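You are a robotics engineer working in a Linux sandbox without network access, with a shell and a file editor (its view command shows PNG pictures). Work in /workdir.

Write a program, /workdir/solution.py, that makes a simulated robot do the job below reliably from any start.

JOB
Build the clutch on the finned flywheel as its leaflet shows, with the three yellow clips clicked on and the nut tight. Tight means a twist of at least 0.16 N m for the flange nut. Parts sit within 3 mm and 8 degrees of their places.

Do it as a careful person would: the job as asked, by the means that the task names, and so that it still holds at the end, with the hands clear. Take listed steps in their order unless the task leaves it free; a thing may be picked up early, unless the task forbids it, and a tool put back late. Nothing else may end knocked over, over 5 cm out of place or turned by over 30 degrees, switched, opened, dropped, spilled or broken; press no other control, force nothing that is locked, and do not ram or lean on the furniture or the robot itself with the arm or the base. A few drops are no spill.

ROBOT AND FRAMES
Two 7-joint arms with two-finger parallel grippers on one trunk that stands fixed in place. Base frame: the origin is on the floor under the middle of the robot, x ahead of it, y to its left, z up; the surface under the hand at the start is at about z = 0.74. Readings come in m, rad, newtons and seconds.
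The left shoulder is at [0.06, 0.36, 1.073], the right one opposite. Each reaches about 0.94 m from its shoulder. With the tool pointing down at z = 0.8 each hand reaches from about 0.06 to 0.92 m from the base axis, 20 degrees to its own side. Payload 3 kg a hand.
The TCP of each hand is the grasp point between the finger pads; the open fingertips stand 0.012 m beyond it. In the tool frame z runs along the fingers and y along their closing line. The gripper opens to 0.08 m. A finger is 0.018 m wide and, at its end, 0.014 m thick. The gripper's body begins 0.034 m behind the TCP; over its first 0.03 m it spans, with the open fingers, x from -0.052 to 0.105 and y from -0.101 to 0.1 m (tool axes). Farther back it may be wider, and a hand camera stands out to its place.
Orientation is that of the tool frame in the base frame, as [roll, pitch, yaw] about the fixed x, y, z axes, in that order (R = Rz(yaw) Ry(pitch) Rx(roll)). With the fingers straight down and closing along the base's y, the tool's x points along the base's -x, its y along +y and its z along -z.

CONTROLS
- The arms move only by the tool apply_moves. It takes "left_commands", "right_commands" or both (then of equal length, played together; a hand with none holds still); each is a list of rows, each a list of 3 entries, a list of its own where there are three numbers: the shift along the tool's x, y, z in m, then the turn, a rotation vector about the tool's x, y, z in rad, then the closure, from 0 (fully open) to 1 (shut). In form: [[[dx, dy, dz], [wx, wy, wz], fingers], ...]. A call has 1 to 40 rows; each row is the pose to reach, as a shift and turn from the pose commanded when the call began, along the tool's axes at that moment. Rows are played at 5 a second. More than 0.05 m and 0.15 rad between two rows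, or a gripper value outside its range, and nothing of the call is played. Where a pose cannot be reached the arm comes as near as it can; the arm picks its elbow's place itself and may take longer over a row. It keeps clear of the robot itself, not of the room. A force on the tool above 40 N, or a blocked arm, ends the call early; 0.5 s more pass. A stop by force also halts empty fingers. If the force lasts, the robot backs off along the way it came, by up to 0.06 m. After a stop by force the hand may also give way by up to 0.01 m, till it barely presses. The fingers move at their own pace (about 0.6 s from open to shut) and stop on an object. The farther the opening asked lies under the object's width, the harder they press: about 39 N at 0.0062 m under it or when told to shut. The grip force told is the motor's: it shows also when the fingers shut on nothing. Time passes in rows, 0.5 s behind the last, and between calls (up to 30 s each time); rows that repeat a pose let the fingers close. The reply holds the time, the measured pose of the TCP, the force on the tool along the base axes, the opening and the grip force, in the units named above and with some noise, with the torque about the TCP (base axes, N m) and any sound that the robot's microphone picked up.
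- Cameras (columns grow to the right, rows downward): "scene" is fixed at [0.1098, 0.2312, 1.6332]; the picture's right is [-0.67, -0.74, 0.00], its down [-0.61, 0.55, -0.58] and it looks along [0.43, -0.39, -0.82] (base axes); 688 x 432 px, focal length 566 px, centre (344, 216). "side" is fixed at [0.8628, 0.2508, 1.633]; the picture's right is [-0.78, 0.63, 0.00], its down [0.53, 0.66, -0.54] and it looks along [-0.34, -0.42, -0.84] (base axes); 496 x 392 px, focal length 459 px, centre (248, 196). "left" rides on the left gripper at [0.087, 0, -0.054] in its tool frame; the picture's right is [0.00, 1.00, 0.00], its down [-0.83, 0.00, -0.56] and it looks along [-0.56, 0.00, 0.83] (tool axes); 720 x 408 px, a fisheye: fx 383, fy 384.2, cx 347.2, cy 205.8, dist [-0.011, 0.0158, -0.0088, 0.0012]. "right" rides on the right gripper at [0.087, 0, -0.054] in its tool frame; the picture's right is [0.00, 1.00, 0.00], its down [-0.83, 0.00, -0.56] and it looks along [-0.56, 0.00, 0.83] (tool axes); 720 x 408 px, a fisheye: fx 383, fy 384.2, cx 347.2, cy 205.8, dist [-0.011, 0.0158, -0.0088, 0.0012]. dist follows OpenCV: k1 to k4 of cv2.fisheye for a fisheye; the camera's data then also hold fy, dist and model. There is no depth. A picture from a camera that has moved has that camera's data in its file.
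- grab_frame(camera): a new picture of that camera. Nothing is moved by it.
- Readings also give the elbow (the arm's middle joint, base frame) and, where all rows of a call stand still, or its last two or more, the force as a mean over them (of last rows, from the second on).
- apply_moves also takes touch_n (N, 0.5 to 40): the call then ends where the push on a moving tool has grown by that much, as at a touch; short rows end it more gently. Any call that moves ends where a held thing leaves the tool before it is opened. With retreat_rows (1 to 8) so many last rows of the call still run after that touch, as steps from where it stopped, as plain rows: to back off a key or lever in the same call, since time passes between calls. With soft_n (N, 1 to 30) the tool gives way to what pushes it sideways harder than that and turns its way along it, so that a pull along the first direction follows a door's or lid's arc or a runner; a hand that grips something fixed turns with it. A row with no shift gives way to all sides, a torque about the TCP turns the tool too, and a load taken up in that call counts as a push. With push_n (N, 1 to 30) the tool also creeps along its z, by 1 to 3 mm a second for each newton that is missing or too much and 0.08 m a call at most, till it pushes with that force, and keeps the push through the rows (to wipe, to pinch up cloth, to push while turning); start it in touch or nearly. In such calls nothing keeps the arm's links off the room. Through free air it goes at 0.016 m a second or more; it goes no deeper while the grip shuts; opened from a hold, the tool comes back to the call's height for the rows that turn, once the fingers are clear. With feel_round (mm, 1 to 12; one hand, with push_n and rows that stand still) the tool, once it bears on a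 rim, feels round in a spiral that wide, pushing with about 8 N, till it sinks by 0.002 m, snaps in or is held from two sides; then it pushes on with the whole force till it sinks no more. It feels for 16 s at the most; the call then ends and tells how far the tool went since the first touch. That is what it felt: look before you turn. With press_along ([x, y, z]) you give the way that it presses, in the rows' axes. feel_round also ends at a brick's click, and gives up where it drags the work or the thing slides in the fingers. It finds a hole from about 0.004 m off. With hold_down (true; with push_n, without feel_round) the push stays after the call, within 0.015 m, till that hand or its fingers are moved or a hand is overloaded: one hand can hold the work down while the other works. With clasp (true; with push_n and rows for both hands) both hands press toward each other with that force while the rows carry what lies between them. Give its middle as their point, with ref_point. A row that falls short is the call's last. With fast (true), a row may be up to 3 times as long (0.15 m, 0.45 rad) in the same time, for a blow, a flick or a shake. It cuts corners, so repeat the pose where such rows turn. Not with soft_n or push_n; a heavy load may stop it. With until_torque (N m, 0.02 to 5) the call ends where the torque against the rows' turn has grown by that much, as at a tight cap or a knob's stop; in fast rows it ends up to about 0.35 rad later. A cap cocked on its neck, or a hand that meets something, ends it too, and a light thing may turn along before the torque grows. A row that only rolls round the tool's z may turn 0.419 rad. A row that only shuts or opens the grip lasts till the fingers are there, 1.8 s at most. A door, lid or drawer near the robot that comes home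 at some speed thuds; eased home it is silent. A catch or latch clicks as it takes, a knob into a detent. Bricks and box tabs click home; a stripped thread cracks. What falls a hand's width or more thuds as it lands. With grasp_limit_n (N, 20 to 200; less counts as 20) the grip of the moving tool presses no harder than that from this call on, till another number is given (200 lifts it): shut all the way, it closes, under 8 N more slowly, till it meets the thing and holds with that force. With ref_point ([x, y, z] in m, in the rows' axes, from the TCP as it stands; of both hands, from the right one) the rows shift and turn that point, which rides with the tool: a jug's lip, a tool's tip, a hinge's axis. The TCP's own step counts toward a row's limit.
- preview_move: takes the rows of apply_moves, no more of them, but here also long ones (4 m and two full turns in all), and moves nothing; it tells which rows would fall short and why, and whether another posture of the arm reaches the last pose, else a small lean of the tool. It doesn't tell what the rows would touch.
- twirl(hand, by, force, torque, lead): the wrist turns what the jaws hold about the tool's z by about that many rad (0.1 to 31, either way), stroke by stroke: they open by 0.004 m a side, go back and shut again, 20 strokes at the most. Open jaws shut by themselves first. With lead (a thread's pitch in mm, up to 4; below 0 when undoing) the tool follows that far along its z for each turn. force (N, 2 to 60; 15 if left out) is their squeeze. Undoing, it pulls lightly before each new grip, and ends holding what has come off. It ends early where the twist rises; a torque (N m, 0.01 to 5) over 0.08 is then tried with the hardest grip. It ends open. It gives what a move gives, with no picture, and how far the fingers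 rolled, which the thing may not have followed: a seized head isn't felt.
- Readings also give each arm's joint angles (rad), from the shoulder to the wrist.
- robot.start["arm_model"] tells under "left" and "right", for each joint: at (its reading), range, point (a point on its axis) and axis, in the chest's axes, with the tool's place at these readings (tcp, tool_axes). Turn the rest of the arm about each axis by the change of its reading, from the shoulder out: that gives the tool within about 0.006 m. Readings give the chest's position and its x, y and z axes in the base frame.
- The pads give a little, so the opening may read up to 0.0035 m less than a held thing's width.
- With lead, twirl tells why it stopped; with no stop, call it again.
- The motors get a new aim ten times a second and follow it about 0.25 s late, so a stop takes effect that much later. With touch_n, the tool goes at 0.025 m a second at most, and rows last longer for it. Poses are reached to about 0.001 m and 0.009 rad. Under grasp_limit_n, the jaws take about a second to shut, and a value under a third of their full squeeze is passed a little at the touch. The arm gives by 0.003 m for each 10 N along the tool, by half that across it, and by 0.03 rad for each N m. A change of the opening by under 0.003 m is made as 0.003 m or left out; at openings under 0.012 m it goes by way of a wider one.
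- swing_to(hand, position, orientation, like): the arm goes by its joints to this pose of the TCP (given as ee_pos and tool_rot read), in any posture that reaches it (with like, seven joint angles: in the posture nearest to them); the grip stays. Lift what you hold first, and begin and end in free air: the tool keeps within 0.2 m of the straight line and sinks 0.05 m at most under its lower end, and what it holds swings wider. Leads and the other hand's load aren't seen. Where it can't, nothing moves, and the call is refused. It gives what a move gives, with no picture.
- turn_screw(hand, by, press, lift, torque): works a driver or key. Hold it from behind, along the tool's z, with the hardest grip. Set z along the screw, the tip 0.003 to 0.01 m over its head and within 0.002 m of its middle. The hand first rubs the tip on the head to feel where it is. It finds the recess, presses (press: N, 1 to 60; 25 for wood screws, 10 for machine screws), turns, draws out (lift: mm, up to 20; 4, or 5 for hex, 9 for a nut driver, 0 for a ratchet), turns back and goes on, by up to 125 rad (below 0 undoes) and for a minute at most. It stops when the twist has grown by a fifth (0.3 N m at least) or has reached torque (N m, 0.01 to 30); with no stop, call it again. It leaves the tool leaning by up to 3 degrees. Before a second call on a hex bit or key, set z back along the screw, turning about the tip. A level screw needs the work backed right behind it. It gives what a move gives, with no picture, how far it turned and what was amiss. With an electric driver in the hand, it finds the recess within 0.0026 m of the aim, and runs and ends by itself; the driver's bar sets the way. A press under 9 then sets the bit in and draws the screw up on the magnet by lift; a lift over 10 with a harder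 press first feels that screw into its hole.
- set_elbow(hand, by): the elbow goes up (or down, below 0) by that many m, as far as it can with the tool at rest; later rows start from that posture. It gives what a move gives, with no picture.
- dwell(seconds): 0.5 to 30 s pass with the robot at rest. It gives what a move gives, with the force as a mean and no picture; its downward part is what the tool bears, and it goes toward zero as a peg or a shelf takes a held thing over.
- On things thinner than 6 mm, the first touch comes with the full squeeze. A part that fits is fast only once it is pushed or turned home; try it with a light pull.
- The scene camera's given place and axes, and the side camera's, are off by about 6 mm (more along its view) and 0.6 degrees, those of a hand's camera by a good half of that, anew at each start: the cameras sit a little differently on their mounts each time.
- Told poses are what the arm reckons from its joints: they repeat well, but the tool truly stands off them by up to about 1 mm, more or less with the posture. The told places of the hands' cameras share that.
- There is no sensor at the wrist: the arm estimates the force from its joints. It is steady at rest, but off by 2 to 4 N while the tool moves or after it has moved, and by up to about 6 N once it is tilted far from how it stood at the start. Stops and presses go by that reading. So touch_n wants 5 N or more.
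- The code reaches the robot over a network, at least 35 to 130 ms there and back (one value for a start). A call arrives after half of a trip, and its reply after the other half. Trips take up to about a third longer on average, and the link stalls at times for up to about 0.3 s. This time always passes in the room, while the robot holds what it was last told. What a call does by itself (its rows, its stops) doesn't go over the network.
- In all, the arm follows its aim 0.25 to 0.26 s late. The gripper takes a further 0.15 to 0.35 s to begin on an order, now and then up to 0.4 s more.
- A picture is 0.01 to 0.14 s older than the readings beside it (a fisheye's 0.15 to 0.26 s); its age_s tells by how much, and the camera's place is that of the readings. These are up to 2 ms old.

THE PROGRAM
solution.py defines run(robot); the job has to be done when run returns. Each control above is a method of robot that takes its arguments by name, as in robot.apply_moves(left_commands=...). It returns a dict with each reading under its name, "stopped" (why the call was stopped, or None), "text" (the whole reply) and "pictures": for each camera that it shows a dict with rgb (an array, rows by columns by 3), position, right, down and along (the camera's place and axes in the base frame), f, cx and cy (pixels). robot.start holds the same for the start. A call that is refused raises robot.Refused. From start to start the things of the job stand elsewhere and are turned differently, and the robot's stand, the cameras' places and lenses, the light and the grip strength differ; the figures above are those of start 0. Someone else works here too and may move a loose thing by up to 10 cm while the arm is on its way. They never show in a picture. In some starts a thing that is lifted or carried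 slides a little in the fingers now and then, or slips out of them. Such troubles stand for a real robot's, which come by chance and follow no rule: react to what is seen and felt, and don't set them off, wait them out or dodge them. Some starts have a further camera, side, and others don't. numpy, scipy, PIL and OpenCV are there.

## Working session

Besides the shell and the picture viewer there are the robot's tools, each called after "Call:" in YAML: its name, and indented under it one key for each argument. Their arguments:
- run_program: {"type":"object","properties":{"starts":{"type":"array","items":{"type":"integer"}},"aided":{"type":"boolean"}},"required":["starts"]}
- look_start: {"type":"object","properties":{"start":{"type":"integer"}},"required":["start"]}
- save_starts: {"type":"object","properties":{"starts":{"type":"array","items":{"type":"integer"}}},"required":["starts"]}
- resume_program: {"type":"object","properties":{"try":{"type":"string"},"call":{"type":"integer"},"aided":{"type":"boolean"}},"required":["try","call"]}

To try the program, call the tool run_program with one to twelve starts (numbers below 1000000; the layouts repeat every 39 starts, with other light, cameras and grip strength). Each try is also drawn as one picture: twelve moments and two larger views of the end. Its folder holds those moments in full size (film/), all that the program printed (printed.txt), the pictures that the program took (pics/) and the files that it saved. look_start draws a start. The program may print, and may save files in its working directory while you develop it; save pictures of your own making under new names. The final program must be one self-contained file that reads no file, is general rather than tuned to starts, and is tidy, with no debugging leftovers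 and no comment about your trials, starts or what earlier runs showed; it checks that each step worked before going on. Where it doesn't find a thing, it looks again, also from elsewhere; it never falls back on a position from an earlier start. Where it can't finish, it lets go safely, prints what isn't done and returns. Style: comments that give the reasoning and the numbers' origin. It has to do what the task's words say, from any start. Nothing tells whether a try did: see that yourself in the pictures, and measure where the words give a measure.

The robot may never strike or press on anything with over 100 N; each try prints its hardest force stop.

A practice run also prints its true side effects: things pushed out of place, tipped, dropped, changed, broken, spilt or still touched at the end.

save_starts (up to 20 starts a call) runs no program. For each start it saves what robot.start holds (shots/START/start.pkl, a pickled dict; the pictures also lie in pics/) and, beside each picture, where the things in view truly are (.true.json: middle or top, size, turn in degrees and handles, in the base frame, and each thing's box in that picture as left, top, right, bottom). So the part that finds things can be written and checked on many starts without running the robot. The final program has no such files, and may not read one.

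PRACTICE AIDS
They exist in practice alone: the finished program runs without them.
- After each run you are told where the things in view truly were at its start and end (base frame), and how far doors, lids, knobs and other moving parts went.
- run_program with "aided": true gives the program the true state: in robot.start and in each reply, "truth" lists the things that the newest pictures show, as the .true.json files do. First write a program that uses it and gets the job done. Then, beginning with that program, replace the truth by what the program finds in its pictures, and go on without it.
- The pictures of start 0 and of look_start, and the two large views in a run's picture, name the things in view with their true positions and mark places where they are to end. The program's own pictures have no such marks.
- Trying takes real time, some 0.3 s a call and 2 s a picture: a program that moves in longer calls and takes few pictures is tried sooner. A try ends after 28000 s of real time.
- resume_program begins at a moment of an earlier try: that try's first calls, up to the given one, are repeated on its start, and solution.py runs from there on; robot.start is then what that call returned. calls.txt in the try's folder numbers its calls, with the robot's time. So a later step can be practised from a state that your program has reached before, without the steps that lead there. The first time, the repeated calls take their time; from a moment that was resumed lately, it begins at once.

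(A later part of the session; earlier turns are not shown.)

```bash
cd /workdir; ls; ls src dev runs; wc -l src/* dev/*; cat src/10_base.py src/20_shapes.py
```

```text
__pycache__
dev
pics
runs
shots
solution.py
src
start0
tmp
dev:
build.sh
draw.py
exp3.py
exp4.py
explib.py
explib2.py
geo.py
load.py
mont.py

runs:
002_start1
004_start0
005_start0
006_start0
007_start0

src:
10_base.py
20_shapes.py
30_vision.py
40_hand.py
   77 src/10_base.py
  177 src/20_shapes.py
  266 src/30_vision.py
   77 src/40_hand.py
    3 dev/build.sh
   19 dev/draw.py
   60 dev/exp3.py
   39 dev/exp4.py
   36 dev/explib.py
   64 dev/explib2.py
   88 dev/geo.py
   16 dev/load.py
   11 dev/mont.py
  933 total
import cv2
import numpy as np
from scipy import fft, ndimage
from scipy.spatial.transform import Rotation

MM = 0.001
TURN = 2 * np.pi
UP = np.array([0.0, 0.0, 1.0])


class Trouble(Exception):
    """A step did not work out; the text says what was seen or felt."""


# ---------------------------------------------------------------------------
# Frames
# ---------------------------------------------------------------------------

def spin(vector):
    return Rotation.from_rotvec(vector).as_matrix()


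def heading(angle):
    return np.array([np.cos(angle), np.sin(angle), 0.0])


def bearing(vector):
    return np.arctan2(vector[1], vector[0])


def wrap(angle, period=TURN):
    return (angle + period / 2) % period - period / 2


def apart(a, b):
    """Distance between two points as seen from above."""
    return np.hypot(a[0] - b[0], a[1] - b[1])


class Pose:
    def __init__(self, pos=(0, 0, 0), axes=np.eye(3)):
        self.pos = np.array(pos, float)
        self.axes = axes

    @classmethod
    def flat(cls, pos, yaw=0.0):
        return cls(pos, spin(yaw * UP))

    def __call__(self, points):
        return np.asarray(points, float) @ self.axes.T + self.pos

    def __matmul__(self, other):
        return Pose(self(other.pos), self.axes @ other.axes)

    def inverse(self):
        return Pose(-self.pos @ self.axes, self.axes.T)

    def nudged(self, step):
        """Shifted by step[:3] and turned about its own origin by step[3:]."""
        return Pose(self.pos + step[:3], spin(step[3:]) @ self.axes)

    @property
    def yaw(self):
        return bearing(self.axes[:, 0])

    @property
    def tilt(self):
        return np.arccos(np.clip(self.axes[2, 2], -1, 1))


def tool_axes(yaw, lean=0.0):
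    """Fingers down. At yaw 0 the camera is on the robot's side and looks ahead.

    A lean turns the tool about its closing line; above 0 it lowers the camera.
    """
    return spin(yaw * UP) @ spin([0, -lean, 0]) @ np.diag([-1.0, 1.0, -1.0])


# ---------------------------------------------------------------------------
# The parts. Sizes are in mm, measured in calibrated pictures of the kit; a
# part's origin is in the middle of its underside.
# ---------------------------------------------------------------------------

RING = 25.35            # radius on which the flywheel's pins stand
GUIDE = 1.257           # from a pivot pin anticlockwise to its shoe's guide pin
DISC_TOP = 20.0
PIVOT_TOP = 39.6
COLLAR_TOP = 30.0
SHAFT_TOP = 60.0
STUD_TOP = 72.5
THIRDS = np.arange(3) * TURN / 3


def arc(radius, z, start=0.0, end=TURN, at=(0, 0), count=None):
    """Points on a level circle, each with the direction in which the edge runs."""
    count = count or int(np.clip(radius * abs(end - start) / 1.5, 8, 60))
    a = start + (np.arange(count) + 0.5) * (end - start) / count
    c, s, o = np.cos(a), np.sin(a), np.zeros(count)
    return np.c_[(at[0] + radius * c) * MM, (at[1] + radius * s) * MM, o + z * MM, -s, c, o]


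def line(a, b, count=5):
    a, b = np.array(a, float), np.array(b, float)
    along = (b - a) / np.linalg.norm(b - a)
    points = a + np.linspace(0.15, 0.85, count)[:, None] * (b - a)
    return np.c_[points * MM, np.tile(along, (count, 1))]


def polygon(corners, z, count=5):
    return np.vstack([line((*a[:2], z), (*b[:2], z), count)
                      for a, b in zip(corners, np.roll(corners, 1, axis=0))])


def facing(eye, at=(0, 0)):
    return bearing(eye[:2] / MM - np.asarray(at)[:2])


def near(eye, radius, z, at=(0, 0), half=1.3):
    """The stretch of a circle that is turned toward the eye."""
    a = facing(eye, at)
    return arc(radius, z, a - half, a + half, at)


def far(eye, radius, z, at=(0, 0), half=1.6):
    a = facing(eye, at) + np.pi
    return arc(radius, z, a - half, a + half, at)


def flanks(eye, radius, low, high, at=(0, 0), count=5):
    """The two outlines of an upright cylinder."""
    half = np.arccos(min(1.0, radius / max(apart(eye / MM, at), 1e-6)))
    feet = [np.asarray(at)[:2] + radius * heading(facing(eye, at) + s * half)[:2] for s in (1, -1)]
    return np.vstack([line((*foot, low), (*foot, high), count) for foot in feet])


def moved(edges, pose):
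    return np.c_[pose(edges[:, :3]), edges[:, 3:] @ pose.axes.T]


class Shape:
    """What a part looks like.

    face     edges of its level top face, which look the same from everywhere
    sides    function of the eye: edges that shift with the point of view
    solids   upright cylinders (x, y, radius, low, high) that can hide edges
    period   turn after which it looks the same; 0 for a round part
    """

    def __init__(self, name, face, sides, solids, period=0.0):
        self.name, self.face, self.sides, self.period = name, np.vstack(face), sides, period
        self.solids = np.array(solids, float) * MM
        self.height = self.solids[:, 4].max()
        self.middle = np.append(self.solids[:, :2].mean(axis=0), 0.0)
        self.radius = max(apart(s, self.middle) + s[2] for s in self.solids)

    def edges(self, eye):
        return np.vstack(self.sides(eye))


def hidden(points, eye, solids):
    """Which of the points lie behind one of the cylinders."""
    ray = eye - points
    x, y, radius, low, high = solids.T[:, :, None]
    rise = np.where(abs(ray[:, 2]) < 1e-6, 1e-6, ray[:, 2])
    ends = np.sort([(low - points[:, 2]) / rise, (high - 0.3 * MM - points[:, 2]) / rise], axis=0)
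    first, last = np.maximum(ends[0], 0), np.minimum(ends[1], 1)
    dx, dy = x - points[:, 0], y - points[:, 1]
    s = (dx * ray[:, 0] + dy * ray[:, 1]) / (ray[:, 0] ** 2 + ray[:, 1] ** 2 + 1e-12)
    s = np.clip(s, first, last)
    miss = np.hypot(dx - s * ray[:, 0], dy - s * ray[:, 1])
    # The 0.3 mm keep a cylinder from hiding its own outline.
    return ((first < last) & (miss < radius - 0.3 * MM)).any(axis=0)


PIVOTS = [RING * heading(a)[:2] for a in THIRDS]
GUIDES = [RING * heading(a + GUIDE)[:2] for a in THIRDS]


def flywheel_sides(eye):
    edges = [far(eye, 50, 19.8, half=2.0), near(eye, 50, 0.0, half=1.0),
             near(eye, 12.7, DISC_TOP), far(eye, 12.7, 29.8),
             flanks(eye, 5.85, 36, 59, count=9), flanks(eye, 3.95, 63, 71)]
    for pivot, guide in zip(PIVOTS, GUIDES):
        edges += [flanks(eye, 3.9, 21, 38, pivot, 8), far(eye, 2.6, PIVOT_TOP, pivot, 1.0)[::2],
                  flanks(eye, 1.85, 23, 30, guide, 3)]
    return edges


FLYWHEEL = Shape(
    "flywheel", [arc(50, 19.8)], flywheel_sides,
    [(0, 0, 50, 0, 19.8), (0, 0, 12.7, 20, 30), (0, 0, 5.9, 30, SHAFT_TOP), (0, 0, 4, 60, STUD_TOP)]
    + [(*p, 3.9, 20, 38.5) for p in PIVOTS] + [(*g, 1.9, 20, 31) for g in GUIDES], TURN / 3)

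SHIM_THICK = 1.5
SHIM = Shape(
    "shim", [arc(8.4, SHIM_THICK), arc(4.4, SHIM_THICK)],
    lambda eye: [far(eye, 8.4, SHIM_THICK), near(eye, 8.4, 0), near(eye, 4.4, SHIM_THICK, half=1.5)],
    [(0, 0, 8.4, 0, SHIM_THICK)])

# A shoe's origin is the centre of its curve, which comes to lie on the shaft.
SHOE_TOP = 12.0
SHOE_FACE = [
    arc(4.35, SHOE_TOP, at=PIVOTS[0]), arc(2.95, SHOE_TOP, at=GUIDES[0]),
    arc(8.4, SHOE_TOP, -3.0, 0.0, PIVOTS[0]), arc(16.7, SHOE_TOP, 0.05, 1.45),
    arc(33.8, SHOE_TOP, 0.0, 1.45), arc(36.15, SHOE_TOP, 0.3, 1.45),
    line((*17 * heading(1.53)[:2], SHOE_TOP), (*34 * heading(1.53)[:2], SHOE_TOP), 8),
    polygon([(25.1, 14.3), (19.0, 10.8), (15.5, 20.3)], SHOE_TOP, 4)]
SHOE = Shape(
    "shoe", SHOE_FACE, lambda eye: SHOE_FACE,
    [(*PIVOTS[0], 8.4, 0, SHOE_TOP)]
    + [(*26.4 * heading(a)[:2], 9.7, 0, SHOE_TOP) for a in (0.35, 0.65, 0.95, 1.25)], TURN)

CLIP_TOP = 8.7
CLIP = Shape(
    "clip", [arc(6.7, CLIP_TOP)],
    lambda eye: [far(eye, 6.85, CLIP_TOP - 0.6), near(eye, 6.85, 0), flanks(eye, 6.85, 0, 8, count=4)],
    [(0, 0, 6.85, 0, CLIP_TOP)])

BUSH_TOP = 32.0
BUSH = Shape(
    "bush", [arc(10.0, BUSH_TOP), arc(6.4, BUSH_TOP)],
    lambda eye: [far(eye, 10.2, BUSH_TOP - 0.7), near(eye, 6.4, BUSH_TOP - 0.5, half=1.5),
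                 flanks(eye, 10.3, 15, 31, count=7), flanks(eye, 14, 0, 12), near(eye, 14, 0)],
    [(0, 0, 14, 0, 12.5), (0, 0, 10.3, 12.5, BUSH_TOP)])

DRUM_WEB, DRUM_TOP = 24.5, 38.5
DRUM_HOLES = [arc(5.5, DRUM_WEB, at=27.8 * heading(a), count=10) for a in np.arange(6) * TURN / 6]
DRUM = Shape(
    "drum", [arc(41, DRUM_WEB)] + DRUM_HOLES,
    lambda eye: [far(eye, 41, DRUM_WEB, half=1.8), near(eye, 41, 0, half=1.0), arc(17, DRUM_TOP),
                 near(eye, 11.2, DRUM_TOP, half=1.5)] + DRUM_HOLES,
    [(0, 0, 41, 0, DRUM_WEB), (0, 0, 17, DRUM_WEB, DRUM_TOP)], TURN / 6)

# The nut's x axis is square to a pair of its flats, 19 mm apart.
NUT_TOP = 14.0
NUT_FACE = [polygon([11.0 * heading((k + 0.5) * TURN / 6) for k in range(6)], NUT_TOP), arc(4.2, NUT_TOP)]
NUT = Shape(
    "nut", NUT_FACE,
    lambda eye: NUT_FACE + [far(eye, 13.4, 2.2, half=1.7), near(eye, 13.4, 0, half=1.2)],
    [(0, 0, 13.4, 0, 2.4), (0, 0, 10.4, 2.4, NUT_TOP)], TURN / 6)


def assembly(seated):
    """The flywheel with these (shape, seat) pairs on it, as one shape."""
    def sides(eye):
        return flywheel_sides(eye) + [moved(shape.edges(seat.inverse()(eye)), seat) for shape, seat in seated]

    solids = [FLYWHEEL.solids] + [
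        np.c_[seat(shape.solids[:, :3] * (1, 1, 0))[:, :2], shape.solids[:, 2], shape.solids[:, 3:] + seat.pos[2]]
        for shape, seat in seated]
    whole = Shape("flywheel", [FLYWHEEL.face], sides, np.vstack(solids) / MM, TURN / 3)
    whole.middle, whole.radius = FLYWHEEL.middle, FLYWHEEL.radius
    return whole
```

```bash
cd /workdir; cat src/30_vision.py src/40_hand.py
```

```text
# ---------------------------------------------------------------------------
# Pictures
# ---------------------------------------------------------------------------

TIP = 12 * MM           # the fingertips stand this far beyond the TCP
WIDE = 80 * MM


def box(xs, ys, zs):
    return np.array([(x, y, z) for x in xs for y in ys for z in zs], float) * MM


def camera_pose(picture):
    axes = np.array([picture["right"], picture["down"], picture["along"]]).T
    return Pose(picture["position"], Rotation.from_matrix(axes).as_matrix())


class View:
    """One picture of a hand's fisheye camera."""

    def __init__(self, hand, picture):
        self.hand, self.opening = hand, hand.opening
        self.tool = camera_pose(picture) @ hand.told_mount.inverse()
        self.focal = np.array([picture["f"], picture.get("fy", picture["f"])])
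        self.centre = np.array([picture["cx"], picture["cy"]])
        self.dist = np.append(np.asarray(picture["dist"])[::-1], 1.0)
        # In logarithms an edge is as strong in shade as in light; the 12 grey
        # levels that are added keep the grain of black areas from counting.
        smooth = cv2.GaussianBlur(picture["rgb"].astype(np.float32), (0, 0), 0.7)
        self.image = np.log(smooth + 12)
        self.clear = np.zeros(smooth.shape[:2], np.uint8)
        self.clear[3:-3, 3:-3] = 1
        half = self.opening / 2 / MM
        for s in (1, -1):
            pad = box((-9, 9), (s * half, s * (half + 14)), (-6, 12))
            root = box((-11, 11), (s * (half + 14), s * (half + 27)), (-26,))
            self.cover(self.tool(pad))
            self.cover(self.tool(np.vstack([box((-9, 9), (s * (half + 6), s * (half + 15)), (-5,)), root])))

    @property
    def camera(self):
        return self.tool @ self.hand.mount

    def project(self, points):
        q = self.camera.inverse()(points)
        r = np.hypot(q[..., 0], q[..., 1]) + 1e-12
        angle = np.arctan2(r, q[..., 2])
        return q[..., :2] * (angle * np.polyval(self.dist, angle ** 2) / r)[..., None] * self.focal + self.centre

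    def paint(self, mask, points, value, margin=2):
        """Fill the convex outline of these points in a mask."""
        hull = cv2.convexHull(np.round(self.project(points)).astype(np.int32))
        cv2.fillConvexPoly(mask, hull, value)
        cv2.polylines(mask, [hull], True, value, 2 * margin + 1)

    def cover(self, points):
        """Leave out of all measurements what lies behind these points."""
        self.paint(self.clear, points, 0)

    @staticmethod
    def sample(image, pixels, smooth=cv2.INTER_LINEAR):
        grid = np.atleast_2d(pixels[..., 0]), np.atleast_2d(pixels[..., 1])
        values = cv2.remap(image, *(g.astype(np.float32) for g in grid), smooth)
        return values.reshape(pixels.shape[:-1] + image.shape[2:])

    def shows(self, pixels):
        return self.sample(self.clear, pixels, cv2.INTER_NEAREST) > 0

    def misses(self, edges, reach):
        """Look across each edge for its image, up to reach pixels either way.

        Returns how far off it lies (NaN where there is none), and by how many
        pixels a shift of the point along the base axes would close that gap.
        """
        points = edges[:, :3]
        pixels = self.project(points)
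        slope = np.stack([self.project(points + 1e-5 * e) - pixels for e in np.eye(3)], axis=2) / 1e-5
        along = np.einsum("nij,nj->ni", slope, edges[:, 3:])
        along /= np.linalg.norm(along, axis=1, keepdims=True) + 1e-9
        across = along[:, ::-1] * (1, -1)
        steps = np.arange(-reach - 1, reach + 1.1, 0.5)
        track = pixels[:, None] + steps[:, None] * across[:, None]
        # Three tracks side by side calm the grain.
        profile = sum(self.sample(self.image, track + s * along[:, None], cv2.INTER_CUBIC) for s in (-1, 0, 1)) / 3
        grey = np.exp(profile)
        change = np.linalg.norm(grey[:, 2:] - grey[:, :-2], axis=2) / grey.mean(axis=(1, 2))[:, None]
        before, here, after = change[:, :-2], change[:, 1:-1], change[:, 2:]
        steps = steps[2:-2]
        # Of several edges take a strong and near one; 0.05 is twice the grain.
        merit = np.where((here >= before) & (here > after) & (here > 0.05),
                         np.minimum(here, 0.3) * np.exp(-(steps / reach) ** 2), 0)
        best = np.arange(len(points)), merit.argmax(axis=1)
        bend = before[best] - 2 * here[best] + after[best]
        gap = steps[best[1]] + 0.25 * (before[best] - after[best]) / np.minimum(bend, -1e-9)
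        return np.where(merit[best] > 0, gap, np.nan), np.einsum("ni,nij->nj", across, slope)


def corners(shape, pose):
    """For each cylinder of a part, the points round its two rims."""
    rim = np.array([heading(a) for a in np.arange(16) * TURN / 16])
    return [pose(np.vstack([rim * radius + (x, y, z) for z in (low, high)]))
            for x, y, radius, low, high in shape.solids]


def visible_edges(view, shape, pose, behind=None):
    """The part's edges that this picture can show, in the base frame.

    behind is another (shape, pose) that may hide some of them.
    """
    eye = pose.inverse()(view.camera.pos)
    edges = shape.edges(eye)
    edges = moved(edges[~hidden(edges[:, :3], eye, shape.solids)], pose)
    if behind:
        back = behind[1].inverse()
        edges = edges[~hidden(back(edges[:, :3]), back(view.camera.pos), behind[0].solids)]
    return edges[view.shows(view.project(edges[:, :3]))] if len(edges) else edges


def solve(rows, gaps, prior, reach):
    """Least squares in which stray edges count little; unknowns are in units of their spread."""
    step = np.zeros(len(prior))
    for scale in (reach, reach / 2, max(reach / 4, 0.5), max(reach / 4, 0.5)):
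        # Neighbouring points of an edge err alike, so each counts as good to 1 px.
        weight = 1 / (1 + ((gaps - rows @ step) / scale) ** 2)
        step = np.linalg.solve(rows.T @ (rows * weight[:, None]) + np.eye(len(prior)),
                               rows.T @ (gaps * weight) - prior)
    return step


def spread(shift, height=0.0, tilt=0.0, turn=0.0):
    """How far a pose may be off, in mm and rad, as a matrix in the base axes."""
    return np.diag([shift * MM, shift * MM, height * MM, tilt, tilt, turn])


def match(views, shape, pose, behind=None):
    """The share of the part's edges that the pictures show within a pixel of their place."""
    gaps = [view.misses(edges, 2)[0] for view in views
            if len(edges := visible_edges(view, shape, pose, behind))]
    gaps = np.concatenate(gaps) if gaps else np.zeros(0)
    return np.sum(abs(gaps) < 1) / max(len(gaps), 15)


def fit(views, shape, pose, doubt, reaches=(5, 3, 2, 2), behind=None):
    """Move a part's pose, within the doubt (see spread), till its edges lie on those pictured."""
    total = np.zeros(6)
    for reach in reaches:
        rows, gaps = [np.zeros((0, 6))], [np.zeros(0)]
        for view in views:
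            edges = visible_edges(view, shape, pose, behind)
            if len(edges):
                gap, pull = view.misses(edges, reach)
                found = ~np.isnan(gap)
                rows.append(np.c_[pull, np.cross(edges[:, :3] - pose.pos, pull)][found] @ doubt)
                gaps.append(gap[found])
        step = solve(np.vstack(rows), np.concatenate(gaps), total, reach)
        total += step
        pose = pose.nudged(doubt @ step)
    return pose


def search(view, shape, centre, half, step, least=0.3, most=6):
    """Level poses of a part within half of centre, as (score, pose), best first.

    The picture is redrawn as seen from above at the height of the part's top
    face, where that face has the same outline wherever it lies. Edges are
    compared by direction alone, as glare can make a dark part a bright one.
    """
    size = fft.next_fast_len(int(2 * (half + shape.radius) / step) + 4)
    offsets = (np.arange(size) - size // 2) * step
    x, y = np.meshgrid(centre[0] + offsets, centre[1] + offsets, indexing="ij")
    pixels = view.project(np.stack([x, y, np.full_like(x, centre[2] + shape.face[0, 2])], axis=-1))
    above = cv2.GaussianBlur(view.sample(view.image, pixels), (0, 0), 0.8)
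    slope = cv2.Sobel(above, -1, 0, 1, scale=1 / 8) + 1j * cv2.Sobel(above, -1, 1, 0, scale=1 / 8)
    field = (slope ** 2).sum(axis=2)      # squaring makes opposite directions equal
    field *= ndimage.binary_erosion(view.shows(pixels), iterations=2) / (abs(field) + 0.04 ** 2)
    spectrum = fft.fft2(field.astype(np.complex64))
    turns = max(1, int(shape.period * shape.radius / (2.5 * step)))
    best, best_yaw = np.zeros((size, size)), np.zeros((size, size))
    for yaw in np.arange(turns) * shape.period / turns:
        edges = moved(shape.face - np.r_[shape.middle, 0, 0, 0], Pose.flat((0, 0, 0), yaw))
        pattern = np.zeros((size, size), np.complex64)
        np.add.at(pattern, tuple(np.round(edges[:, :2].T / step).astype(int)), -(edges[:, 3] + 1j * edges[:, 4]) ** 2)
        score = fft.ifft2(spectrum * fft.fft2(pattern).conj()).real / len(edges)
        best_yaw[score > best] = yaw
        best = np.maximum(best, score)
    best[np.maximum(abs(x - centre[0]), abs(y - centre[1])) > half] = 0
    peaks = np.argwhere((best > least) & (best == ndimage.maximum_filter(best, int(shape.radius / step) | 1)))
    peaks = sorted(map(tuple, peaks), key=lambda p: -best[p])[:most]
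    return [(best[p], Pose.flat((x[p], y[p], centre[2]), best_yaw[p]) @ Pose(-shape.middle)) for p in peaks]


def turn_to_match(views, shape, pose, behind=None):
    """Try a round part's turn in steps of 2 degrees, for its pins or holes."""
    tries = [Pose.flat(pose.pos, yaw) for yaw in np.arange(0, shape.period, np.radians(2))]
    return max(tries, key=lambda p: match(views, shape, p, behind))


def pad_edges(view):
    """Straight edges of the black finger pads: a target fixed to the tool (mm, as pictured).

    They run so that the pad lies on the same side of each.
    """
    half, edges = view.opening / 2 / MM, []
    for s in (1, -1):
        ends = [[(9, s * (half + 2), 10.6), (9, s * (half + 9.5), 10.6)],
                [(9, s * (half + 9.15), 10), (9, s * (half + 9.15), -4)],
                [(-9, s * (half + 8), -4.25), (-9, s * (half + 1), -4.25)]]
        edges += [line(*pair[::s], count=7) for pair in ends]
    return moved(np.vstack(edges), view.tool)


def find_pads(hand, view):
    """First correction of a camera's place: of all shifts up to 13 mm, the one that fits the pads."""
    edges = pad_edges(view)
    along = view.project(edges[:, :3] + 1e-4 * edges[:, 3:]) - view.project(edges[:, :3])
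    inward = along[:, ::-1] * (-1, 1) / np.linalg.norm(along, axis=1, keepdims=True)
    steps = np.arange(-13, 13.1, 0.5) * MM
    shifts = np.stack(np.meshgrid(steps, steps, steps[::2]), axis=-1).reshape(-1, 3)
    grey, scores = view.image.mean(axis=2), []
    for some in np.array_split(shifts, 16):
        pixels = view.project(edges[:, :3] - (some @ view.camera.axes.T)[:, None])
        darker = view.sample(grey, pixels - 2 * inward) - view.sample(grey, pixels + 2 * inward)
        scores.append((np.clip(darker, -0.2, 0.4) * (pixels[..., 1] < len(grey) - 3)).sum(axis=1))
    hand.mount = hand.mount @ Pose(shifts[np.concatenate(scores).argmax()])
    calibrate(hand, [view], reaches=(3, 2, 2))


def calibrate(hand, views, shape=None, pose=None, reaches=(6, 4, 3, 2, 2)):
    """Correct the place of a hand's camera on its mount.

    The finger pads fix it near the TCP. A part that was pictured from several
    sides also fixes its aim; that part's pose is found along with it.
    """
    # The mount is off by some 3 mm and 0.35 degrees; told poses, by 0.2 mm between nearby postures.
    scale = np.r_[[3 * MM] * 3, [0.006] * 3, np.diag(spread(10, 3, 0, 0.1)), [0.2 * MM] * 3 * len(views)]
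    total = np.zeros(len(scale))
    total[:6] = np.r_[hand.mount.pos - hand.told_mount.pos,
                      Rotation.from_matrix(hand.mount.axes @ hand.told_mount.axes.T).as_rotvec()] / scale[:6]
    for reach in reaches:
        rows, gaps = [], []
        for i, view in enumerate(views):
            own = slice(12 + 3 * i, 15 + 3 * i)
            targets = [(pad_edges(view), None)]
            if shape:
                here = Pose(pose.pos + (total * scale)[own], pose.axes)
                targets.append((visible_edges(view, shape, here), here))
            for edges, here in targets:
                if not len(edges):
                    continue
                gap, pull = view.misses(edges, reach)
                row = np.zeros((len(gap), len(scale)))
                row[:, :3] = -pull @ view.tool.axes
                row[:, 3:6] = -np.cross(edges[:, :3] - view.camera.pos, pull) @ view.tool.axes
                if here:
                    row[:, 6:12] = np.c_[pull, np.cross(edges[:, :3] - here.pos, pull)]
                    row[:, own] = pull
                rows.append(row[~np.isnan(gap)] * scale)
                gaps.append(gap[~np.isnan(gap)])
        step = solve(np.vstack(rows), np.concatenate(gaps), total, reach)
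        total += step
        hand.mount = hand.mount.nudged((step * scale)[:6])
        if shape:
            pose = pose.nudged((step * scale)[6:12])
    return pose


# ---------------------------------------------------------------------------
# The arms
# ---------------------------------------------------------------------------

class Hand:
    def __init__(self, robot, side):
        self.robot, self.side = robot, side
        self.out = 1 if side == "left" else -1          # the way along y to its own side
        start = robot.start
        self.model = {k: np.array(v) for k, v in start["arm_model"][side].items()}
        self.chest = Pose(start["chest position"], np.array(start["chest axes"]).T)
        self.shoulder = self.chest(self.model["point"][0])
        self.read(start)
        self.told_mount = self.mount = self.pose.inverse() @ camera_pose(start["pictures"][side])
        self.yaw, self.lean = bearing(self.pose.axes[:, 1]) - np.pi / 2, 0.0
        self.closure = float(np.clip(1 - self.opening / WIDE, 0, 1))

    def read(self, reply):
        mine = lambda name: np.array(reply[f"{self.side}_{name}"], float)
        self.pose = Pose(mine("ee_pos"), Rotation.from_euler("xyz", mine("tool_rot")).as_matrix())
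        self.opening, self.squeeze = float(mine("opening")), float(mine("grasp_force"))
        self.force, self.torque = mine("contact_force"), mine("torque")
        self.joints, self.elbow = mine("joint angles"), mine("elbow")
        self.stopped, self.text = reply["stopped"], reply["text"]

    @property
    def pos(self):
        return self.pose.pos

    def look(self):
        return View(self, self.robot.grab_frame(camera=self.side)["pictures"][self.side])

    def play(self, rows, **options):
        rows = [[[float(v) for v in shift], [float(v) for v in turn], self.closure] for shift, turn in rows]
        self.read(self.robot.apply_moves(**{f"{self.side}_commands": rows}, **options))

    def move(self, pos, yaw=None, lean=None, pace=0.035, rest=2, **options):
        """Go straight to a pose; pace is the mean length of a row. False if it was stopped.

        The rows at rest let the arm settle, as a picture is up to 0.26 s old.
        """
        yaw, lean = self.yaw if yaw is None else yaw, self.lean if lean is None else lean
        start, yaw0, lean0 = self.pose, self.yaw, self.lean
        # What the tool stands off its nominal attitude is taken out on the way.
        slack = Rotation.from_matrix(tool_axes(yaw0, lean0).T @ start.axes).as_rotvec()
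        angle = abs(yaw - yaw0) + abs(lean - lean0) + np.linalg.norm(slack)
        count = int(max(1, np.ceil(np.linalg.norm(pos - start.pos) / pace), np.ceil(angle / 0.11)))
        if count > 36 or abs(yaw - yaw0) > 3.0:
            return (self.move((start.pos + pos) / 2, (yaw0 + yaw) / 2, (lean0 + lean) / 2, pace, 0, **options)
                    and self.move(pos, yaw, lean, pace, rest, **options))
        rows = []
        for i in range(1, count + 1):
            s = i / count - 0.3 * np.sin(TURN * i / count) / TURN       # eases in and out
            axes = tool_axes(yaw0 + s * (yaw - yaw0), lean0 + s * (lean - lean0)) @ spin((1 - s) * slack)
            rows.append((s * (pos - start.pos) @ start.axes, Rotation.from_matrix(start.axes.T @ axes).as_rotvec()))
        self.play(rows + rows[-1:] * rest, **options)
        self.yaw, self.lean = yaw, lean
        if self.stopped:
            self.take_attitude()
        return not self.stopped

    def take_attitude(self):
        """Take yaw and lean from the readings, after a call that turned the tool by itself."""
        ahead = bearing(self.pose.axes[:, 1]) - np.pi / 2
        self.yaw = self.wound(ahead, self.pos)
        self.lean = np.arcsin(self.pose.axes[:, 2] @ heading(ahead))

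    def wound(self, yaw, pos):
        """The yaw, give or take whole turns, that lies in the last joint's range."""
        middle = bearing(pos - self.shoulder) + self.out * self.model["range"][6].mean()
        return middle + wrap(yaw - middle)

    def set_jaws(self, opening, **options):
        self.closure = float(np.clip(1 - opening / WIDE, 0, 1))
        self.play([(np.zeros(3), np.zeros(3))] * 3, **options)
```

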